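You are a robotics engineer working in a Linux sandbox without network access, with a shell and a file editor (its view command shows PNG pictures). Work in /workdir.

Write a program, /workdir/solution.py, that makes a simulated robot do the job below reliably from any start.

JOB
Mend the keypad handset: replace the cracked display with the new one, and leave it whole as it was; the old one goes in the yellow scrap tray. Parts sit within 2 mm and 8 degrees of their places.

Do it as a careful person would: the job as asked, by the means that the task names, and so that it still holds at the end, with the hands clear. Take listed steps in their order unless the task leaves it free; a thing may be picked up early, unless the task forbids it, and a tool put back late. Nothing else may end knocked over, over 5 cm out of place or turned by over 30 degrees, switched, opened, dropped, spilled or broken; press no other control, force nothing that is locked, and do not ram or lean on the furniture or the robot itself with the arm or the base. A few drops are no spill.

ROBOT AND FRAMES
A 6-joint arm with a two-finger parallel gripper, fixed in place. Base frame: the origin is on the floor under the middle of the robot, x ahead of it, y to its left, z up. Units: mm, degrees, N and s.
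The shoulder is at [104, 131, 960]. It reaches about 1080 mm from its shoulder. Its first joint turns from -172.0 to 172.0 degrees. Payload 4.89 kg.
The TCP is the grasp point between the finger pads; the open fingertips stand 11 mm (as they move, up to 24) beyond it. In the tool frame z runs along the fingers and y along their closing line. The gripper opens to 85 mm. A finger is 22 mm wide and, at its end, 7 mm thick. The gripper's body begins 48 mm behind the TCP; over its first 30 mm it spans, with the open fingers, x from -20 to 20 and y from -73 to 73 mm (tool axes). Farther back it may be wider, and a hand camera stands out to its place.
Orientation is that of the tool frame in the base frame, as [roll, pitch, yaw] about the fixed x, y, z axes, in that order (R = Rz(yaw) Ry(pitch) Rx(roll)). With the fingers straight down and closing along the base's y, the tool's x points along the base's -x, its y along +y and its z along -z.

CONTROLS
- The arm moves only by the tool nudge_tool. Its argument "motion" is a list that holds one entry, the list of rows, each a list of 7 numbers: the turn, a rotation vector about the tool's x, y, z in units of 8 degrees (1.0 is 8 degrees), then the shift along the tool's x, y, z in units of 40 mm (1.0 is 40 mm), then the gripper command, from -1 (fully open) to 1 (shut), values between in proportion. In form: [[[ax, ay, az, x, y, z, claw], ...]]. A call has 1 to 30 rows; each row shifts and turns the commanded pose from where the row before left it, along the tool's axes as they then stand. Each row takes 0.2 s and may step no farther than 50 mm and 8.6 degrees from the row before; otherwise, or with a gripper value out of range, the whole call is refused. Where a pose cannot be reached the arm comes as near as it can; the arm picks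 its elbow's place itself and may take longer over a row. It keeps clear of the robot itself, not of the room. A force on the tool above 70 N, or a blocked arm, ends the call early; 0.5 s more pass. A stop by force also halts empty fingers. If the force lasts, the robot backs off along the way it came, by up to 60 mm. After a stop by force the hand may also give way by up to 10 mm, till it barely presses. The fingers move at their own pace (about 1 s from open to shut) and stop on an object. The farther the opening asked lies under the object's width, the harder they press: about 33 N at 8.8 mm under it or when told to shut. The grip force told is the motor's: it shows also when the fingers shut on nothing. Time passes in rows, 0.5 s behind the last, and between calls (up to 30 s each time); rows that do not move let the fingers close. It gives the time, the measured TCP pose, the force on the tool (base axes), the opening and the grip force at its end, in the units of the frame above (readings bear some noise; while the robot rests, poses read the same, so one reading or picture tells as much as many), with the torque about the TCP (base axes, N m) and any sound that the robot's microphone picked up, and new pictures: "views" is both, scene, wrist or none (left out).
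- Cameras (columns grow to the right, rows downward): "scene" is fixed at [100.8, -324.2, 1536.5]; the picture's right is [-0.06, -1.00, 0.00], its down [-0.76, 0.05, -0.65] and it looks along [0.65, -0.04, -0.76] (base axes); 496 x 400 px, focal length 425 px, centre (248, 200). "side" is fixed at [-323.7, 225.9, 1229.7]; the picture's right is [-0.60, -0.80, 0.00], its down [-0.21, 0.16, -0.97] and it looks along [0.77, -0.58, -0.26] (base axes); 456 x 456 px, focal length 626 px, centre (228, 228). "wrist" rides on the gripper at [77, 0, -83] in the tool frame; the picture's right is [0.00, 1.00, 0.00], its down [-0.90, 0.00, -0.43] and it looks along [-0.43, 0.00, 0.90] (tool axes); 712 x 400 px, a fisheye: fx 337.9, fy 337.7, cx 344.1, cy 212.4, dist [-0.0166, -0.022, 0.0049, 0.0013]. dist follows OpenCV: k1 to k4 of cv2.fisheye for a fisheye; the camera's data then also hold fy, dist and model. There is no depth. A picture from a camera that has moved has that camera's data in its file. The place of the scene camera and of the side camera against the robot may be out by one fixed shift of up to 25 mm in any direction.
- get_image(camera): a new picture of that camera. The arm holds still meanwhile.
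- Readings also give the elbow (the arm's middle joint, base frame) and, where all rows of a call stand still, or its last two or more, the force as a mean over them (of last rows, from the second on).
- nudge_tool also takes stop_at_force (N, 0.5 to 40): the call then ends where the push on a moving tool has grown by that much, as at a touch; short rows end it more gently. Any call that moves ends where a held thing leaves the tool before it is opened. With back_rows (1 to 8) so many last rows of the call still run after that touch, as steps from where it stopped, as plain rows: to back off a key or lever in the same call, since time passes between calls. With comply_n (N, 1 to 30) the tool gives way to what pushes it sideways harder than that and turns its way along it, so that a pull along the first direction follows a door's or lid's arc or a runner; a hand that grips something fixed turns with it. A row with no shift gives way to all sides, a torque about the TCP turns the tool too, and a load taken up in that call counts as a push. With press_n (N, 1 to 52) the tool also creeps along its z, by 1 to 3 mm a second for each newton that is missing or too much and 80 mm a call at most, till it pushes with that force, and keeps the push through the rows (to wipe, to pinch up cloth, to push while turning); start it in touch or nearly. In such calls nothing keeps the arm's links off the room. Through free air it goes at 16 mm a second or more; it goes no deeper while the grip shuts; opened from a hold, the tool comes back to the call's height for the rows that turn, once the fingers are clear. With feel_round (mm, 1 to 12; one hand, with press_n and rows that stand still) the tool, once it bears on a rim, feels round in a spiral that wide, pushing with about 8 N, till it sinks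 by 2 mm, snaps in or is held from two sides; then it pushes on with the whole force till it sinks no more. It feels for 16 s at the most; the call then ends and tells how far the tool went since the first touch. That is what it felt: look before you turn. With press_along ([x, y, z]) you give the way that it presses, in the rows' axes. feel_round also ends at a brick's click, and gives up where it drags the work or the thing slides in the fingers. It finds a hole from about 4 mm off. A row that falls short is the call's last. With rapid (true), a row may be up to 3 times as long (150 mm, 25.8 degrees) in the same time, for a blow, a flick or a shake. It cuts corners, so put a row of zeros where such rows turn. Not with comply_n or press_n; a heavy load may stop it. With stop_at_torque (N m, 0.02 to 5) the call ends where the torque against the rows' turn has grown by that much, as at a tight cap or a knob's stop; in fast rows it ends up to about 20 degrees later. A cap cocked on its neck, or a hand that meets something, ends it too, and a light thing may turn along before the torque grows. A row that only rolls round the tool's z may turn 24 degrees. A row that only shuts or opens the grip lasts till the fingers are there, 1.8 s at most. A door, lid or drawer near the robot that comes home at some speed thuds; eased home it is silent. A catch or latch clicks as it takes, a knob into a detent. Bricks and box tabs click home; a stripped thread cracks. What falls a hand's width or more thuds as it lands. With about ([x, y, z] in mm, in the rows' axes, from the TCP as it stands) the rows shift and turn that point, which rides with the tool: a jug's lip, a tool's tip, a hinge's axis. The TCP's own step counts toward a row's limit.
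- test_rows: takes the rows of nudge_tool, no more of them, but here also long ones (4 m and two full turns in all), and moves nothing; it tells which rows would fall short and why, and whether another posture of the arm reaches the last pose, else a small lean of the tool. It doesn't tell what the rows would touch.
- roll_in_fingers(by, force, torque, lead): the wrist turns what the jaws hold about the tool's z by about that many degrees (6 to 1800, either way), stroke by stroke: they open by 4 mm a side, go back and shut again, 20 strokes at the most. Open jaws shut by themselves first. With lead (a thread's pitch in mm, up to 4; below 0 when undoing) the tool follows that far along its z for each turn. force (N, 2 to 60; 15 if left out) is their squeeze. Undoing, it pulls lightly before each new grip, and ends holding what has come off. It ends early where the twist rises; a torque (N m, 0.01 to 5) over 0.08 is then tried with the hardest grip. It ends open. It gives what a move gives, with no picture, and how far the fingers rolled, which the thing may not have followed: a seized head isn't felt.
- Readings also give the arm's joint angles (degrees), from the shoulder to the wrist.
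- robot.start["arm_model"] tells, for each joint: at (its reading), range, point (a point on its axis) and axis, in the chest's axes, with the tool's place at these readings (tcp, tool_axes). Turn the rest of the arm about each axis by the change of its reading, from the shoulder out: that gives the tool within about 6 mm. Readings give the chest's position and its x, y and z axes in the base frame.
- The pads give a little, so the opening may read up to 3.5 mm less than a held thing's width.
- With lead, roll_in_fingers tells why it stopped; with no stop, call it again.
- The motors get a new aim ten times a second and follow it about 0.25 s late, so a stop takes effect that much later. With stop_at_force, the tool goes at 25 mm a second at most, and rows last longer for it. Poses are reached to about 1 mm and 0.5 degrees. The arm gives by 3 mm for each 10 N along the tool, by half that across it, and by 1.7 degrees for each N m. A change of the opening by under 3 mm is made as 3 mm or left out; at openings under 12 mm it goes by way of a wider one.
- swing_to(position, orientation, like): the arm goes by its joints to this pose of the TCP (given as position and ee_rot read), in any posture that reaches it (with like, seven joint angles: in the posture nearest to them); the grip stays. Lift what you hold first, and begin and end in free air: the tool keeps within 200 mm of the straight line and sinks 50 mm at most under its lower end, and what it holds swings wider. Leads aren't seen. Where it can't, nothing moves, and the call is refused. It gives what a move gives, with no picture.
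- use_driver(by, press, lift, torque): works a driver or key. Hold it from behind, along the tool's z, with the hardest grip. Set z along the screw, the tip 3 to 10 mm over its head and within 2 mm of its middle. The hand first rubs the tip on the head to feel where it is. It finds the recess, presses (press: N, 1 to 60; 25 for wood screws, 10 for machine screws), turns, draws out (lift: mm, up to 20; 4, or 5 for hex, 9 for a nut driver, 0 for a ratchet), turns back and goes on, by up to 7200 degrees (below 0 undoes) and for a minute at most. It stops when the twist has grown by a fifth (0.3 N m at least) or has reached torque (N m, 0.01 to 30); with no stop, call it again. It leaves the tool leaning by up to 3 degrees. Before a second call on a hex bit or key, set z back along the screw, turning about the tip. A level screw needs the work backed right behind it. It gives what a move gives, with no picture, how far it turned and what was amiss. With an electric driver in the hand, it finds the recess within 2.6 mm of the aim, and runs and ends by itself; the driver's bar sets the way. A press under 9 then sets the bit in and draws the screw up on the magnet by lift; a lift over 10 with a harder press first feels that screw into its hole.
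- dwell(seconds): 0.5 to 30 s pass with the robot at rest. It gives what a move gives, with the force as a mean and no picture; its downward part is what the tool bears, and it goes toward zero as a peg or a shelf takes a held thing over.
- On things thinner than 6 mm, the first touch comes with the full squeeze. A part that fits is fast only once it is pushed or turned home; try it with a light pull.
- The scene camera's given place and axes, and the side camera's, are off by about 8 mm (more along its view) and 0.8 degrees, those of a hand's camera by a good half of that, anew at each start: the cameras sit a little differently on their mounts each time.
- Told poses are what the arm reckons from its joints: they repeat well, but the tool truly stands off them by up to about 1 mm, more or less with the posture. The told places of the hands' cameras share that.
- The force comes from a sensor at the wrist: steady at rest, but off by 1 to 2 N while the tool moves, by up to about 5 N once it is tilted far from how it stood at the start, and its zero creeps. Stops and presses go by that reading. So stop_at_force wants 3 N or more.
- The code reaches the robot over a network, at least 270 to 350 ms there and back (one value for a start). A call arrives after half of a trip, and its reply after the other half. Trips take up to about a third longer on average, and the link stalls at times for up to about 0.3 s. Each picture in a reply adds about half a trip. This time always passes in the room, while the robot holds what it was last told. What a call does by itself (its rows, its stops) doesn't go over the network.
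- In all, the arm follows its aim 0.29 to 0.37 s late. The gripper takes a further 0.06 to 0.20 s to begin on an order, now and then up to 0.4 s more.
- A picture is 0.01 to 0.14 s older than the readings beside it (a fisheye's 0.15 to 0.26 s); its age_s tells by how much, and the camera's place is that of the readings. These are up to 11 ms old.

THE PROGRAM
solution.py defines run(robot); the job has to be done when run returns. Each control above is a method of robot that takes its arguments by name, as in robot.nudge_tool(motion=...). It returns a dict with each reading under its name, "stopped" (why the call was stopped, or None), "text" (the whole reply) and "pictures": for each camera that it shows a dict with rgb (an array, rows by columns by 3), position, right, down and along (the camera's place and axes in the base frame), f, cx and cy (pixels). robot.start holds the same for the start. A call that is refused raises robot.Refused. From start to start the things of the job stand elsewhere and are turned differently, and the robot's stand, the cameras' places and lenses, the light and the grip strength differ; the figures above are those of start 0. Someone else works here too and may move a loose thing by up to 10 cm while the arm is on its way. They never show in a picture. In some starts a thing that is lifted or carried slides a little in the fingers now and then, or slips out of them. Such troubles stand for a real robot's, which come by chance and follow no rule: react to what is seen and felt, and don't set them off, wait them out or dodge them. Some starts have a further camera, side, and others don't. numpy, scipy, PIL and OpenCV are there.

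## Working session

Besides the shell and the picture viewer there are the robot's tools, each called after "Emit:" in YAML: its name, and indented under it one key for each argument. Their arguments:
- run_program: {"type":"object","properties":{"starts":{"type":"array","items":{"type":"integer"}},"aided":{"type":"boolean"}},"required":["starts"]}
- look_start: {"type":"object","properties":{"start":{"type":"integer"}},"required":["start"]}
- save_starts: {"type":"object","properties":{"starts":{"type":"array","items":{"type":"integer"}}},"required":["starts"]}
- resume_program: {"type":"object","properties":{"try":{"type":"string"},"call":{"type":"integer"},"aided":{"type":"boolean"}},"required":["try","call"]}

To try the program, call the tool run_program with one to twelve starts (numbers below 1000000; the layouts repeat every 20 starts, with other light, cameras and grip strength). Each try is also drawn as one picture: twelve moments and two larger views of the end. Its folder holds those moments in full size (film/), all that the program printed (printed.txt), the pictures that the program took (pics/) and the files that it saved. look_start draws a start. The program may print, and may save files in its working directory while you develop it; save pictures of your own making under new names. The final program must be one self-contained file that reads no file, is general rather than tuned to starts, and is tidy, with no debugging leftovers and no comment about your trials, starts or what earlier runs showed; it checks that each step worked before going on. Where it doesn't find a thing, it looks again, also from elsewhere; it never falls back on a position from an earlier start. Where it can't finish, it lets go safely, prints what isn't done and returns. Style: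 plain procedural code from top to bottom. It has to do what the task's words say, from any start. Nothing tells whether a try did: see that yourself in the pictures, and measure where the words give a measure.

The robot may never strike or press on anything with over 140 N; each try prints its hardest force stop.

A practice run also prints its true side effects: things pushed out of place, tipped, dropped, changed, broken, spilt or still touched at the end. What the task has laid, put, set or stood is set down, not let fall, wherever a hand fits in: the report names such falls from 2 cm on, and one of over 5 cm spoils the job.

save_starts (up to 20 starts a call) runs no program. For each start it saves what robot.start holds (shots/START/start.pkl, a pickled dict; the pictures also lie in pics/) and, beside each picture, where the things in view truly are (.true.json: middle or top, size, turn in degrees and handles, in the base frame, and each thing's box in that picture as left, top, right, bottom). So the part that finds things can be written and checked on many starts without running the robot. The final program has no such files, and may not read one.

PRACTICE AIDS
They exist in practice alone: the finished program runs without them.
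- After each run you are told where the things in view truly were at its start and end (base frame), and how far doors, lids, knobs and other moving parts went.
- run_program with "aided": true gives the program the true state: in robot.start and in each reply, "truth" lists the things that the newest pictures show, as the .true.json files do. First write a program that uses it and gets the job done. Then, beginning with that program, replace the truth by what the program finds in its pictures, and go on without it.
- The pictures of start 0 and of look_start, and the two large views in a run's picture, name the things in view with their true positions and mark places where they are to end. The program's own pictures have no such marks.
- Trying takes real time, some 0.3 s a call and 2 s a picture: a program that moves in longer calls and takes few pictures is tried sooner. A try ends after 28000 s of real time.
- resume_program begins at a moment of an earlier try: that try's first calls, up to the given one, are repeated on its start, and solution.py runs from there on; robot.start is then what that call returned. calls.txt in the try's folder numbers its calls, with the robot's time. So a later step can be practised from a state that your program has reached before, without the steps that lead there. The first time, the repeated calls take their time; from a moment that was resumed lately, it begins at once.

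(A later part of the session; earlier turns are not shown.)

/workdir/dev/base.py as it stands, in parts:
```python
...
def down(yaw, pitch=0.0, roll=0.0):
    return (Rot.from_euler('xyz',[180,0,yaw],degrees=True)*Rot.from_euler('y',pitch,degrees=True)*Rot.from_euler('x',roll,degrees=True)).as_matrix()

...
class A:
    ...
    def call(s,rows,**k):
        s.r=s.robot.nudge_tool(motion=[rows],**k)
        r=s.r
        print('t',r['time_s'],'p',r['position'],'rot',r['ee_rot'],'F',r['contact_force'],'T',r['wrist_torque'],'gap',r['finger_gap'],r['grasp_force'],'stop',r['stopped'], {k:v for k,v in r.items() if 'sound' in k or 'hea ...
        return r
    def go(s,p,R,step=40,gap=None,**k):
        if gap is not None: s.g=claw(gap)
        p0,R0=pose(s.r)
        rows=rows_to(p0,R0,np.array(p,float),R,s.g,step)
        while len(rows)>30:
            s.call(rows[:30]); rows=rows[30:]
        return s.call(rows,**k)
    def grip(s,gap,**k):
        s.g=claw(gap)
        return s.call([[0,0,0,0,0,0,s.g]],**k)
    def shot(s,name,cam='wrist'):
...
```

Emit:
run_program:
  starts: [0]
  aided: true

```text
start 0: the program ran to its end; ended at 35 s after 22 calls; force stops 0; side effects: none; picture: runs/002_start0/film.png
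truly, at the start (base frame, mm): rubber keypad middle [635.0, -444.0, 769.0], turned 180.0 degrees; new display middle [525.0, -418.0, 752.0], turned -177.0 degrees; white display bezel middle [635.0, -496.0, 768.0], turned 180.0 degrees; clear display window middle [635.0, -496.0, 771.0], turned 180.0 degrees; red front cover middle [635.0, -473.0, 769.0], turned 180.0 degrees; cracked display middle [635.0, -496.0, 767.0], turned 180.0 degrees; scrap top [790.0, -398.0, 747.0], turned 180.0 degrees
truly, at the end (base frame, mm): rubber keypad middle [635.0, -444.0, 769.0], turned 180.0 degrees; new display middle [525.0, -418.0, 752.0], turned -177.0 degrees; white display bezel middle [635.0, -496.0, 768.0], turned 180.0 degrees; clear display window middle [635.0, -496.0, 771.0], turned 180.0 degrees; red front cover middle [635.0, -473.0, 769.0], turned 180.0 degrees; cracked display middle [635.0, -496.0, 767.0], turned 180.0 degrees; scrap top [790.0, -398.0, 747.0], turned 180.0 degrees; yellow scrap tray middle [790.0, -398.0, 752.0], turned 180.0 degrees; clamped keypad handset middle [635.0, -473.0, 755.0], turned 180.0 degrees; green parts mat middle [635.0, -463.0, 745.0], turned 180.0 degrees; keypad handset leaflet middle [606.0, -755.0, 873.0], turned -172.0 degrees
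t 3.5 p [600.3, -400.2, 999.5] rot [179.9, -0.2, 90.0] F [0.2, 0.3, -0.2] T [-0.07, 0.04, 0.02] gap 85.1 0.1 stop None {}
time_s: 3.5
position: [600.3, -400.2, 999.5]
ee_rot: [179.9, -0.2, 90.0]
contact_force: [0.2, 0.3, -0.2]
wrist_torque: [-0.07, 0.04, 0.02]
finger_gap: 85.1
grasp_force: 0.1
joint angles: [-48.1, 25.2, 0.0, 80.0, 105.1, 89.8, 41.9]
elbow: [186.0, -130.0, 1345.0]
joints allow a turn about the tool's z of: [130.0, -210.0]
chest position: [0.0, 0.0, 960.1]
chest axes: [[1.0, -0.0001, 0.0], [0.0001, 1.0, 0.0], [0.0, 0.0, 1.0]]
taken
t 7.2 p [550.2, -598.8, 961.5] rot [-179.8, 25.1, 90.2] F [0.1, 0.4, -0.2] T [-0.07, 0.03, 0.05] gap 85.1 0.0 stop None {}
t 9.4 p [640.6, -640.3, 959.0] rot [-179.7, 25.0, 90.2] F [0.3, 0.4, -0.9] T [-0.1, 0.01, 0.03] gap 85.1 0.1 stop None {}
t 12.9 p [459.3, -641.1, 960.2] rot [179.7, 25.0, 89.5] F [0.0, -0.4, -0.4] T [0.03, -0.01, 0.02] gap 85.1 0.1 stop None {}
t 15.8 p [634.5, -471.8, 858.9] rot [-179.9, 0.4, 90.1] F [0.3, 0.0, 0.0] T [-0.02, 0.04, 0.03] gap 85.1 0.1 stop None {}
t 17.8 p [635.0, -473.5, 810.5] rot [179.9, -0.2, 90.1] F [0.0, -0.2, 0.5] T [0.01, 0.01, 0.02] gap 85.1 0.1 stop None {}
t 21.7 p [635.1, -473.3, 810.9] rot [179.7, -0.1, 179.8] F [0.1, 0.3, 0.3] T [-0.05, 0.02, 0.02] gap 85.1 0.1 stop None {}
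t 24.0 p [523.8, -417.9, 799.3] rot [-179.8, 0.1, -179.9] F [0.0, -0.2, -0.1] T [0.04, 0.01, 0.0] gap 85.1 0.1 stop None {}
t 28.2 p [525.8, -418.4, 800.5] rot [-179.9, 0.2, 90.1] F [-0.2, 0.2, -0.2] T [-0.05, -0.03, 0.01] gap 85.1 0.2 stop None {}
t 30.4 p [469.5, -500.0, 829.4] rot [-180.0, -0.3, 90.2] F [-0.2, 0.3, 0.3] T [-0.06, 0.0, 0.01] gap 85.1 0.1 stop None {}
t 34.6 p [789.9, -399.5, 850.5] rot [179.8, -0.1, 89.7] F [-0.2, 0.4, 0.4] T [-0.08, -0.02, 0.01] gap 85.1 0.0 stop None {}
```

```bash
cd /workdir; ls -R runs | head -80; cat runs/002_start0/calls.txt | head -30
```

```text
runs:
002_start0

runs/002_start0:
calls.txt
film
film.png
h0.pkl
h0.png
h1.pkl
h1.png
h2.pkl
h2.png
leaf0.pkl
leaf0.png
leaf1.pkl
leaf1.png
leaf2.pkl
leaf2.png
n0.pkl
n0.png
n1.pkl
n1.png
pics
printed.txt
r0.pkl
r0.png
solution.py
t0.pkl
t0.png
v0.pkl
v0.png

runs/002_start0/film:
00_0s.png
01_7s.png
02_7s.png
03_13s.png
04_13s.png
05_18s.png
06_18s.png
07_24s.png
08_24s.png
09_30s.png
10_30s.png
11_35s.png

runs/002_start0/pics:
000_scene.json
000_scene.png
000_side.json
000_side.png
000_wrist.json
000_wrist.png
002_wrist.json
002_wrist.png
005_wrist.json
005_wrist.png
007_wrist.json
007_wrist.png
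010_wrist.json
010_wrist.png
012_wrist.json
012_wrist.png
014_wrist.json
014_wrist.png
017_wrist.json
017_wrist.png
020_wrist.json
020_wrist.png
022_wrist.json
022_wrist.png
025_wrist.json
025_wrist.png
027_wrist.json
027_wrist.png
1 3.5 s nudge_tool
2 3.9 s get_image
3 7.2 s nudge_tool
4 7.5 s get_image
5 9.4 s nudge_tool
6 9.8 s get_image
7 12.9 s nudge_tool
8 13.3 s get_image
9 15.8 s nudge_tool
10 16.2 s get_image
11 17.8 s nudge_tool
12 18.1 s get_image
13 21.7 s nudge_tool
14 22.1 s get_image
15 24.0 s nudge_tool
16 24.4 s get_image
17 28.2 s nudge_tool
18 28.5 s get_image
19 30.4 s nudge_tool
20 30.8 s get_image
21 34.6 s nudge_tool
22 35.0 s get_image
```

View /workdir/runs/002_start0/film.png

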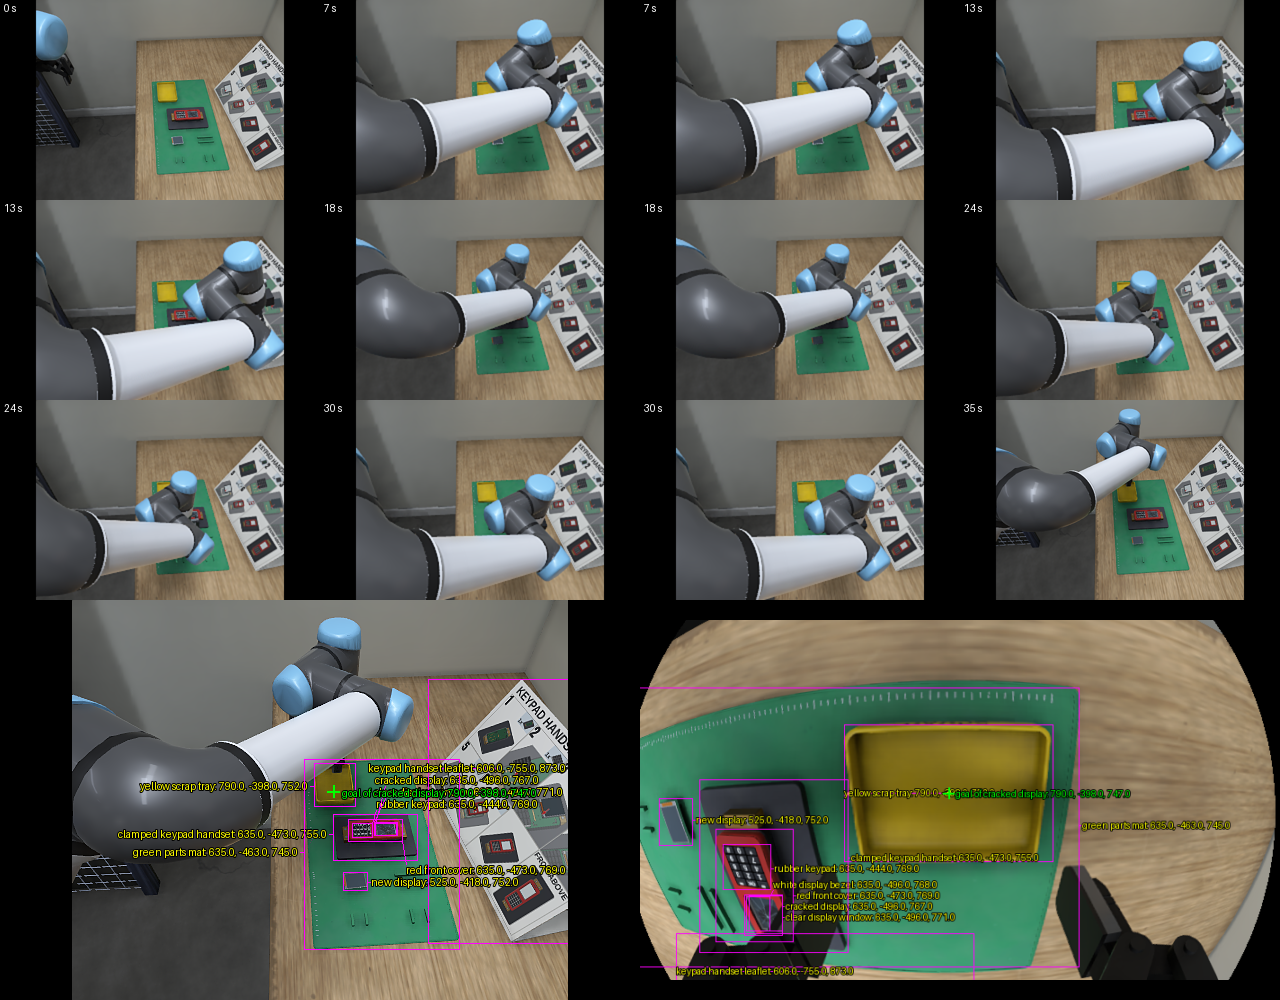

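```bash
cd /workdir/runs/002_start0; python3 -c "
import cv2,numpy as np
def L(n,s=2): return cv2.resize(cv2.imread(n+'.png')[::-1,::-1],None,fx=s,fy=s,interpolation=cv2.INTER_CUBIC)
cv2.imwrite('/workdir/pics/leaf.png',np.vstack([L('leaf0'),L('leaf1'),L('leaf2')]))
cv2.imwrite('/workdir/pics/h.png',np.vstack([L('h1',2.5),L('h2',2.5)]))
cv2.imwrite('/workdir/pics/n.png',np.vstack([L('n0',2.5),L('n1',2.5)]))
cv2.imwrite('/workdir/pics/r.png',np.vstack([L('v0',2.5),L('r0',2.5)]))
"
```

```text
(no output)
```

View /workdir/pics/leaf.png

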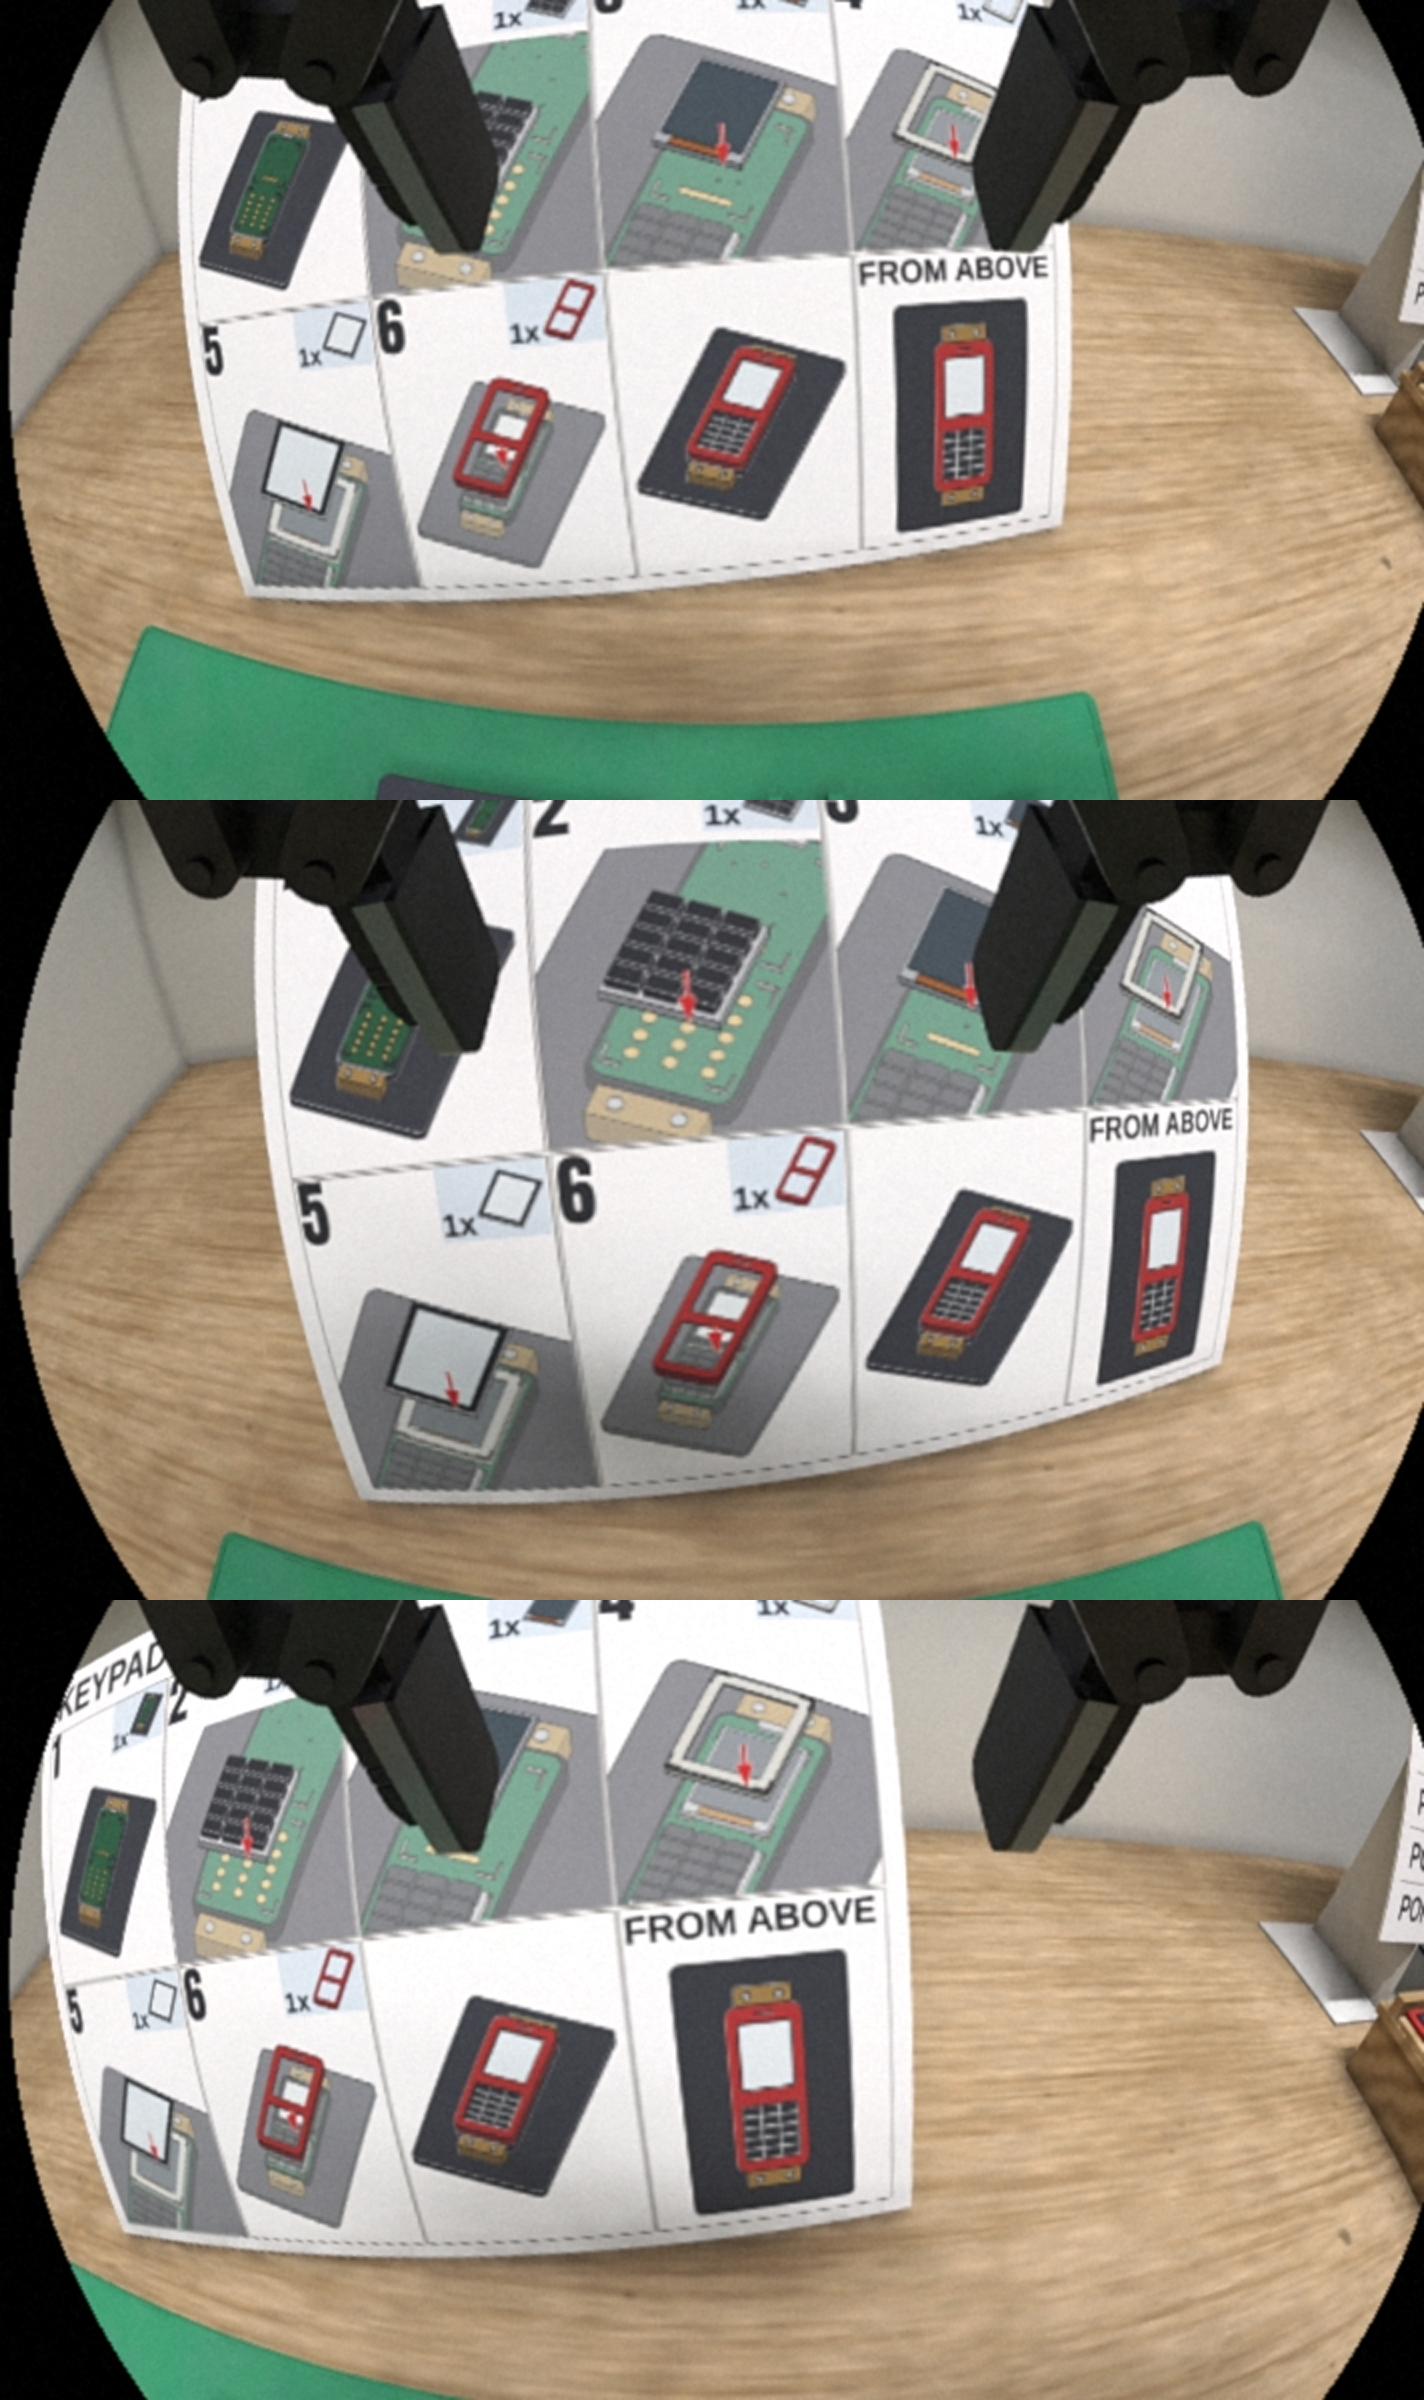

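View /workdir/pics/h.png

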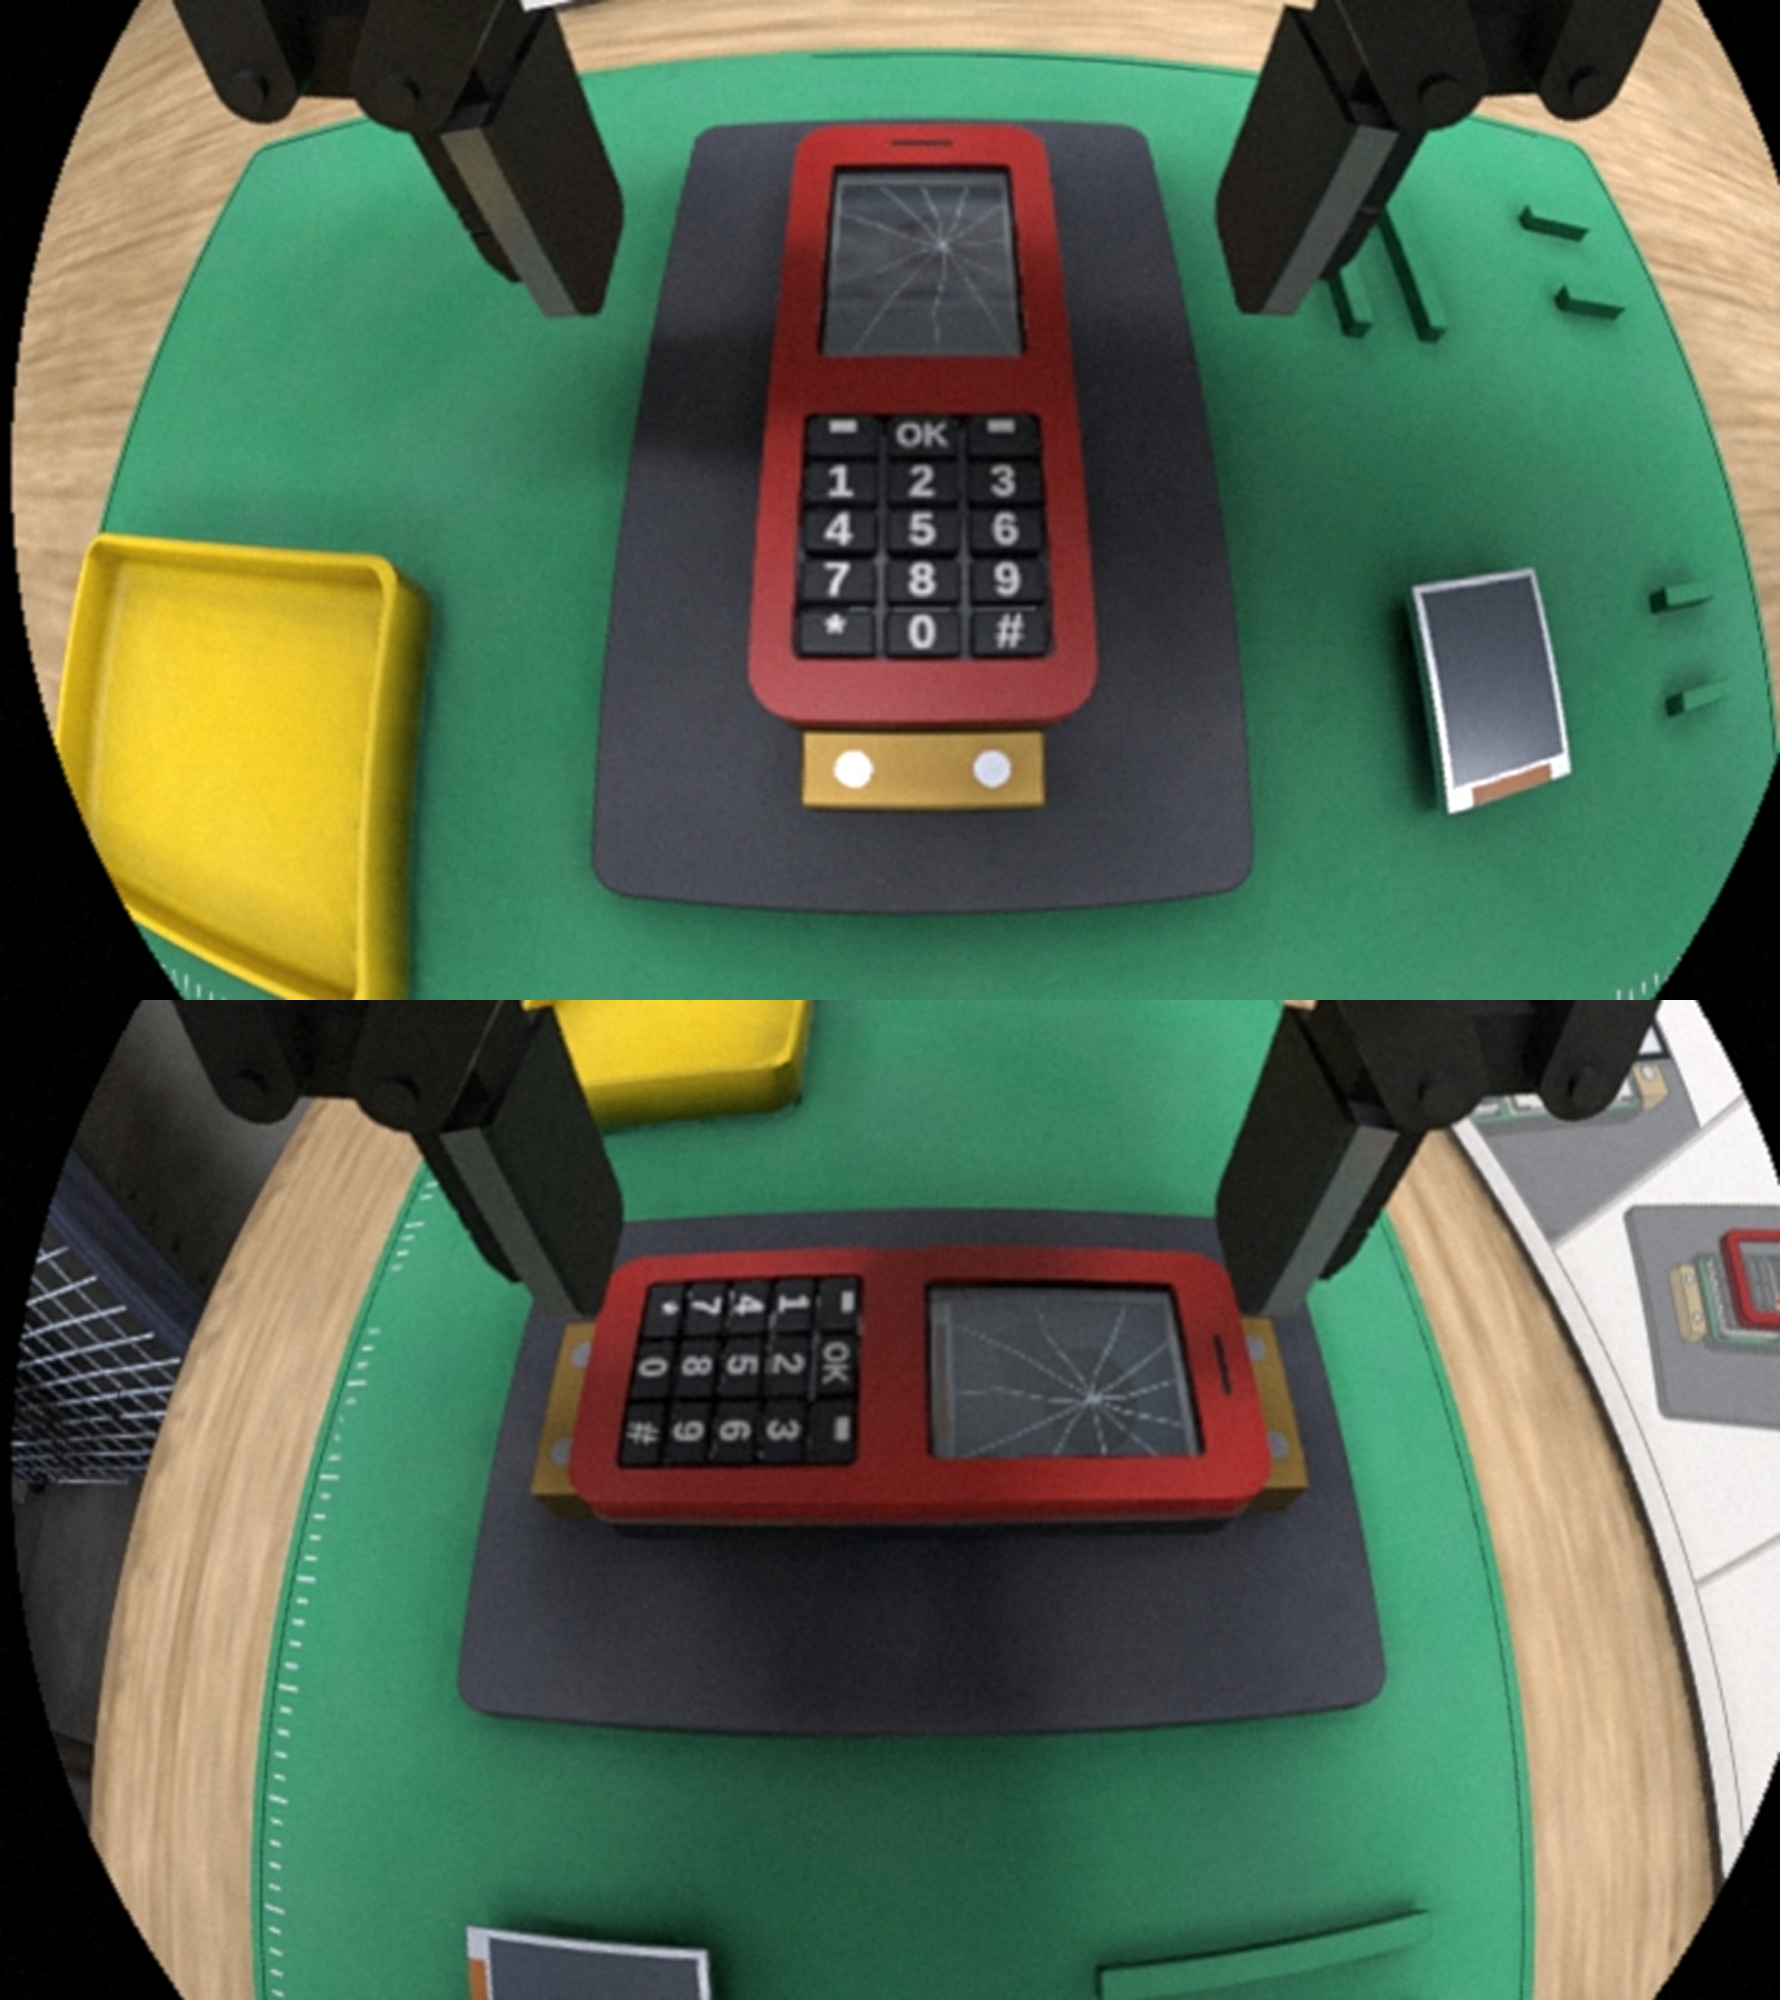

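View /workdir/pics/n.png

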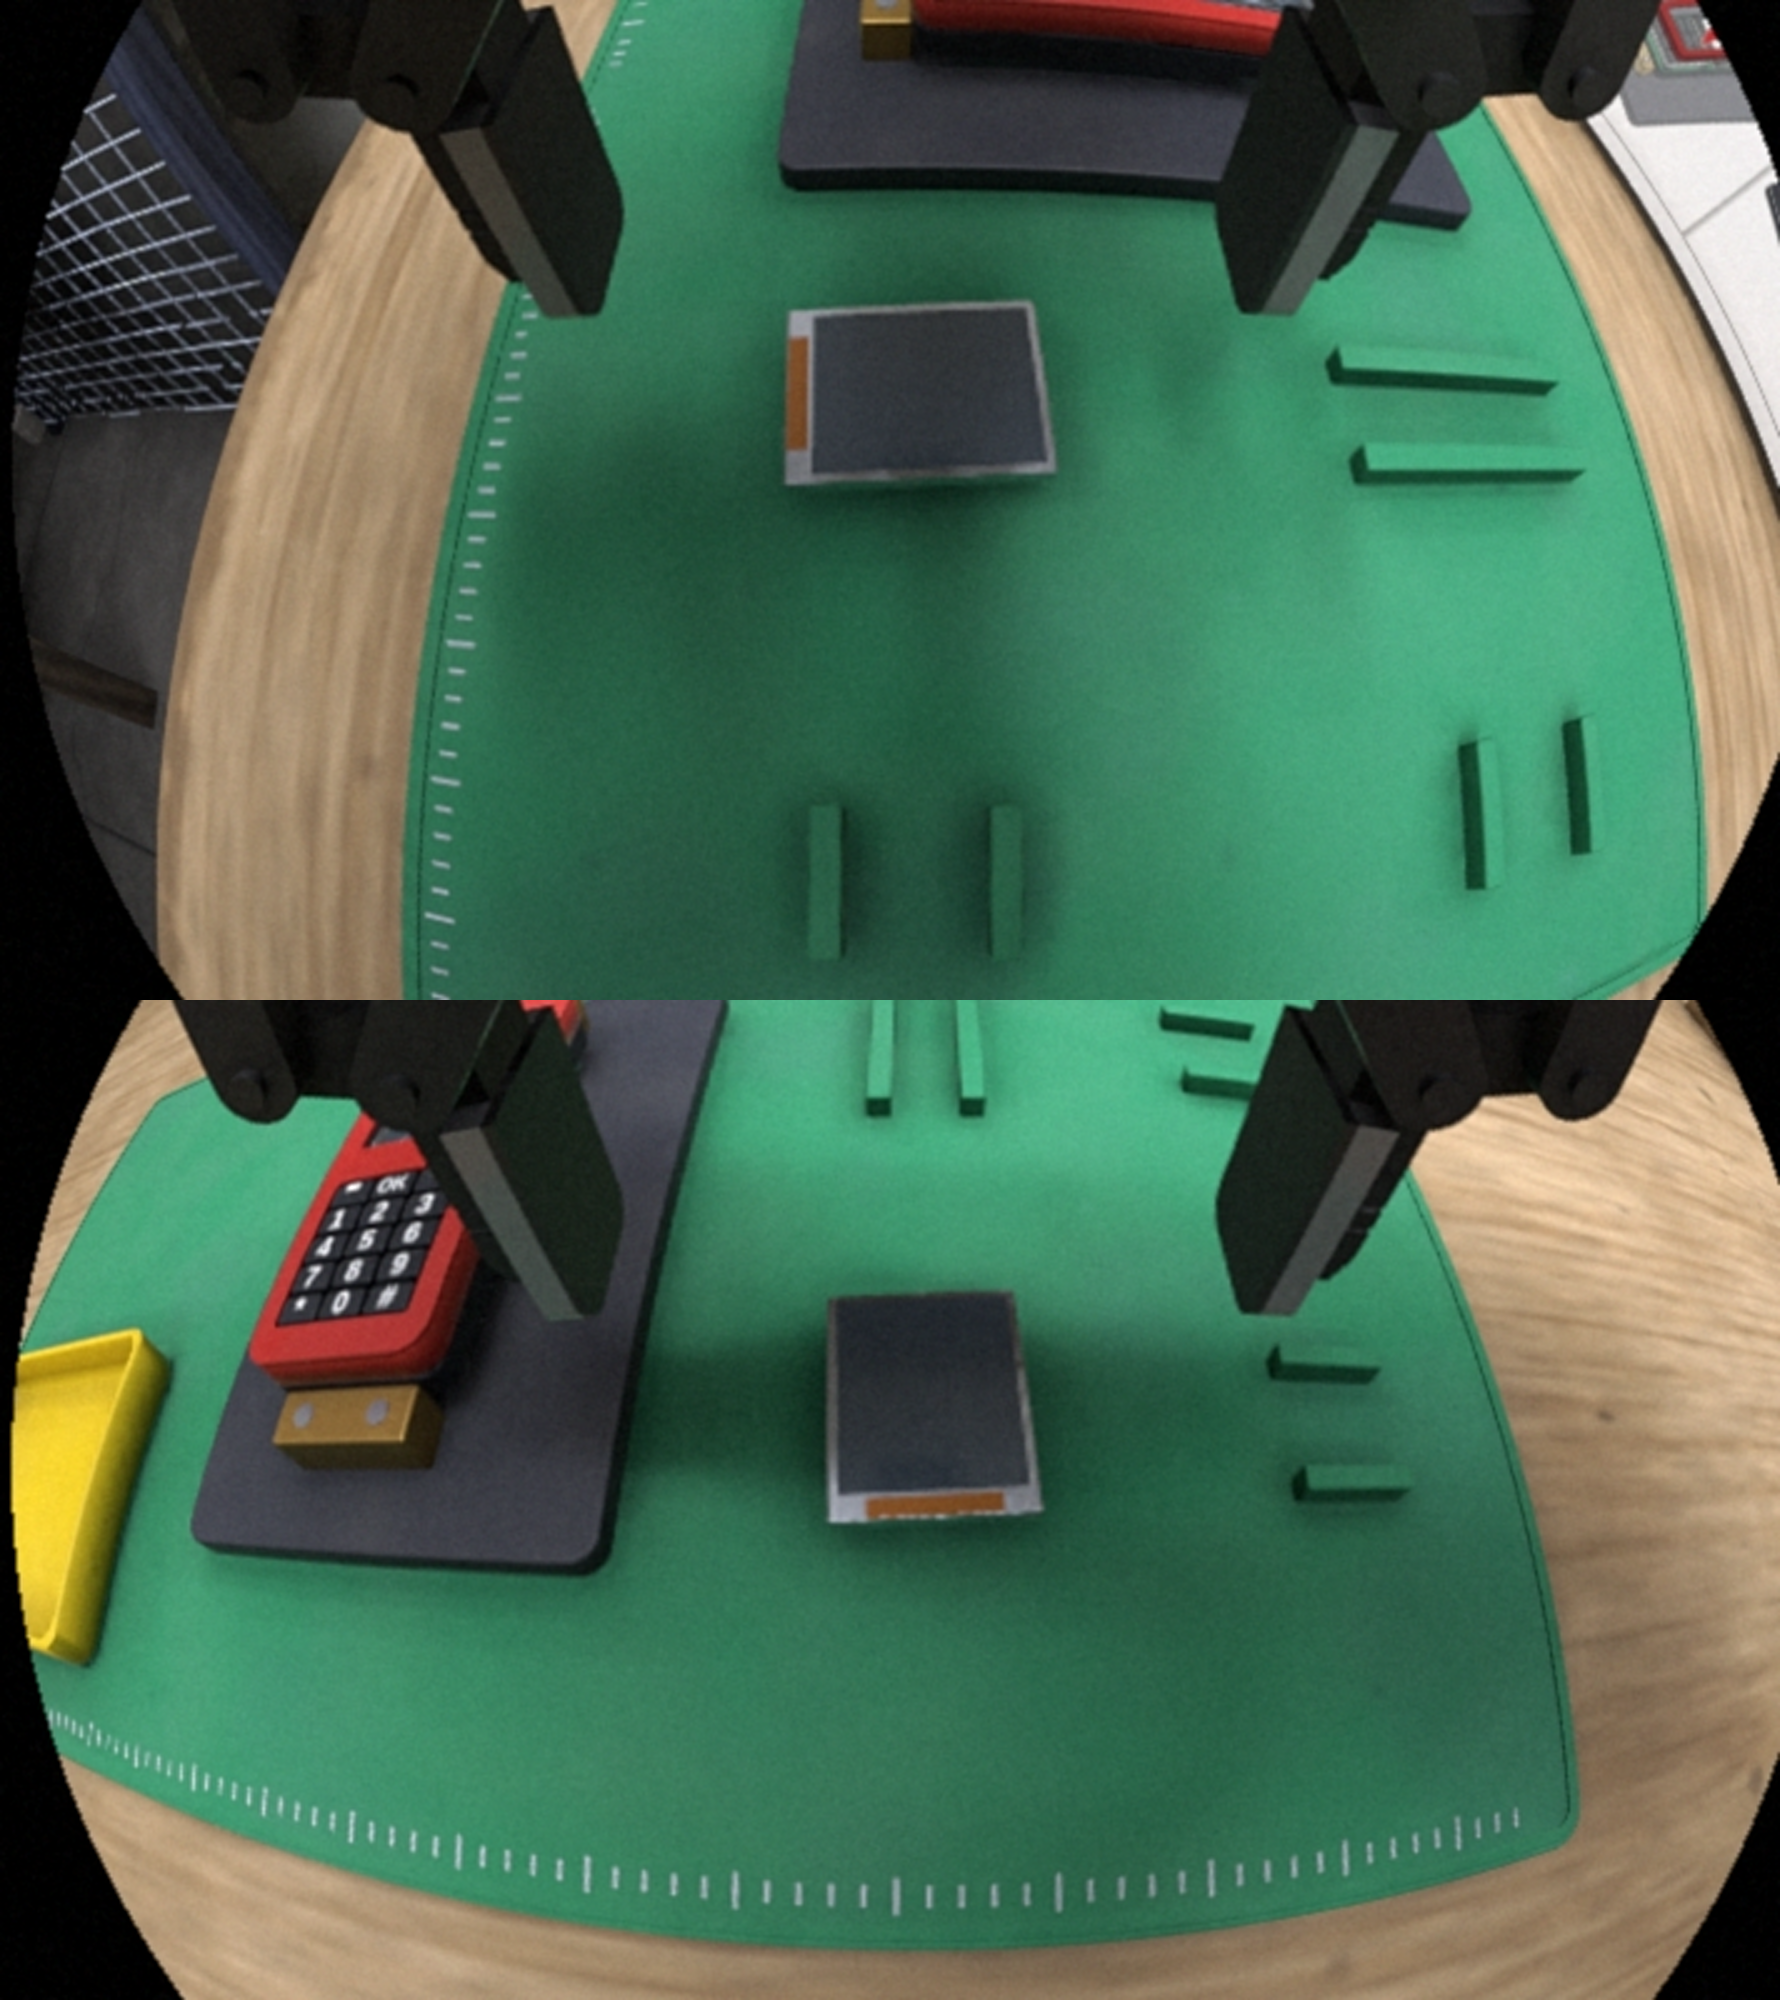

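View /workdir/pics/r.png

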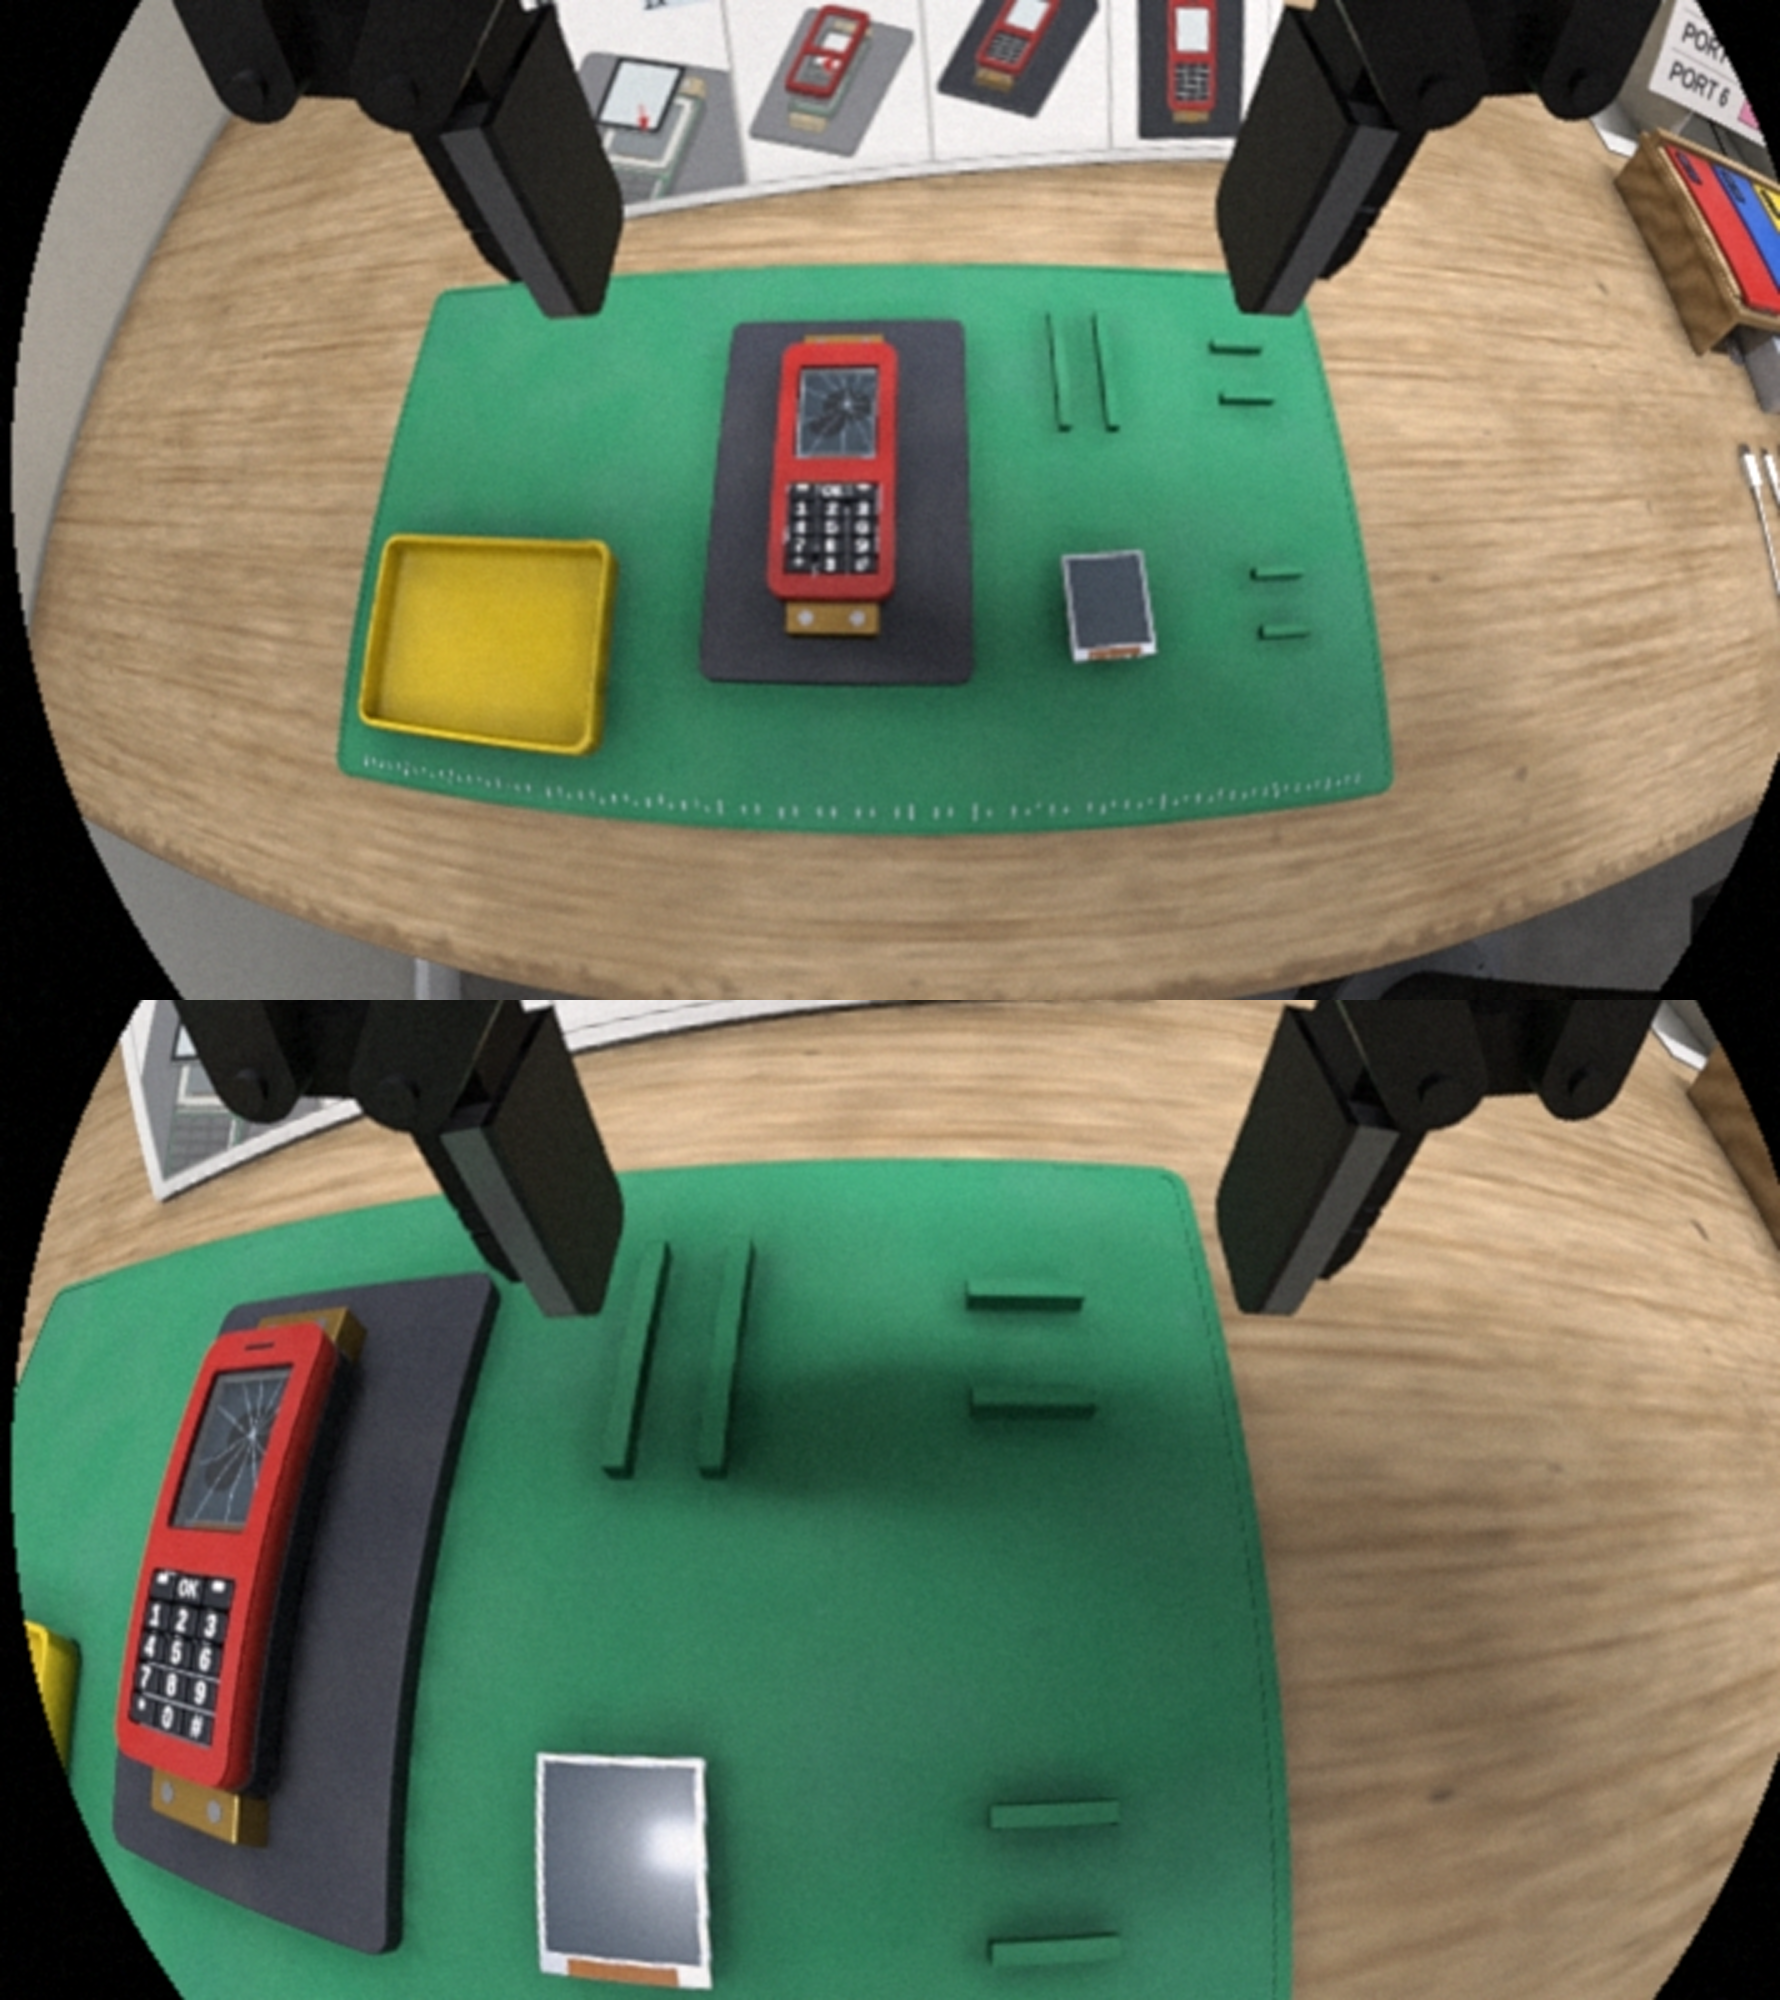

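```bash
cd /workdir; cat > dev/e2.py <<'EOF'
def run(robot):
    a=A(robot)
    a.go([700,-450,900],down(90))
    T=[730,-520,800]
    a.go(T,down(90))
    print('zero rows')
    a.call([[0]*6+[a.g]]); a.call([[0]*6+[a.g]])
    print('correct')
    for i in range(4): a.go(T,down(90))
    print('small steps')
    for i in range(4): a.call([[0,0,0,0.3/40,0,0,a.g]])
    for i in range(4): a.call([[0,0,0,-0.3/40,0,0,a.g]])
    for i in range(3): a.call([[0,0,0,0,0,0.3/40,a.g]])
    for i in range(3): a.call([[0,0,0,0,0,-0.3/40,a.g]])
    print('touch')
    for gap in (85,60,48,40,34,20,0):
        print('gap',gap)
        a.go([730,-520,775],down(90),gap=gap)
        a.grip(gap)
        a.shot('f%d'%gap)
        r=a.call([[0,0,0,0,0,1/40,a.g]]*28,stop_at_force=4)
        print(r['text'])
        r=robot.dwell(seconds=0.5); print(r['position'],r['contact_force']); a.r=r
    a.go([730,-520,800],down(90))
EOF
cat dev/base.py dev/e2.py > solution.py
```

```text
(no output)
```

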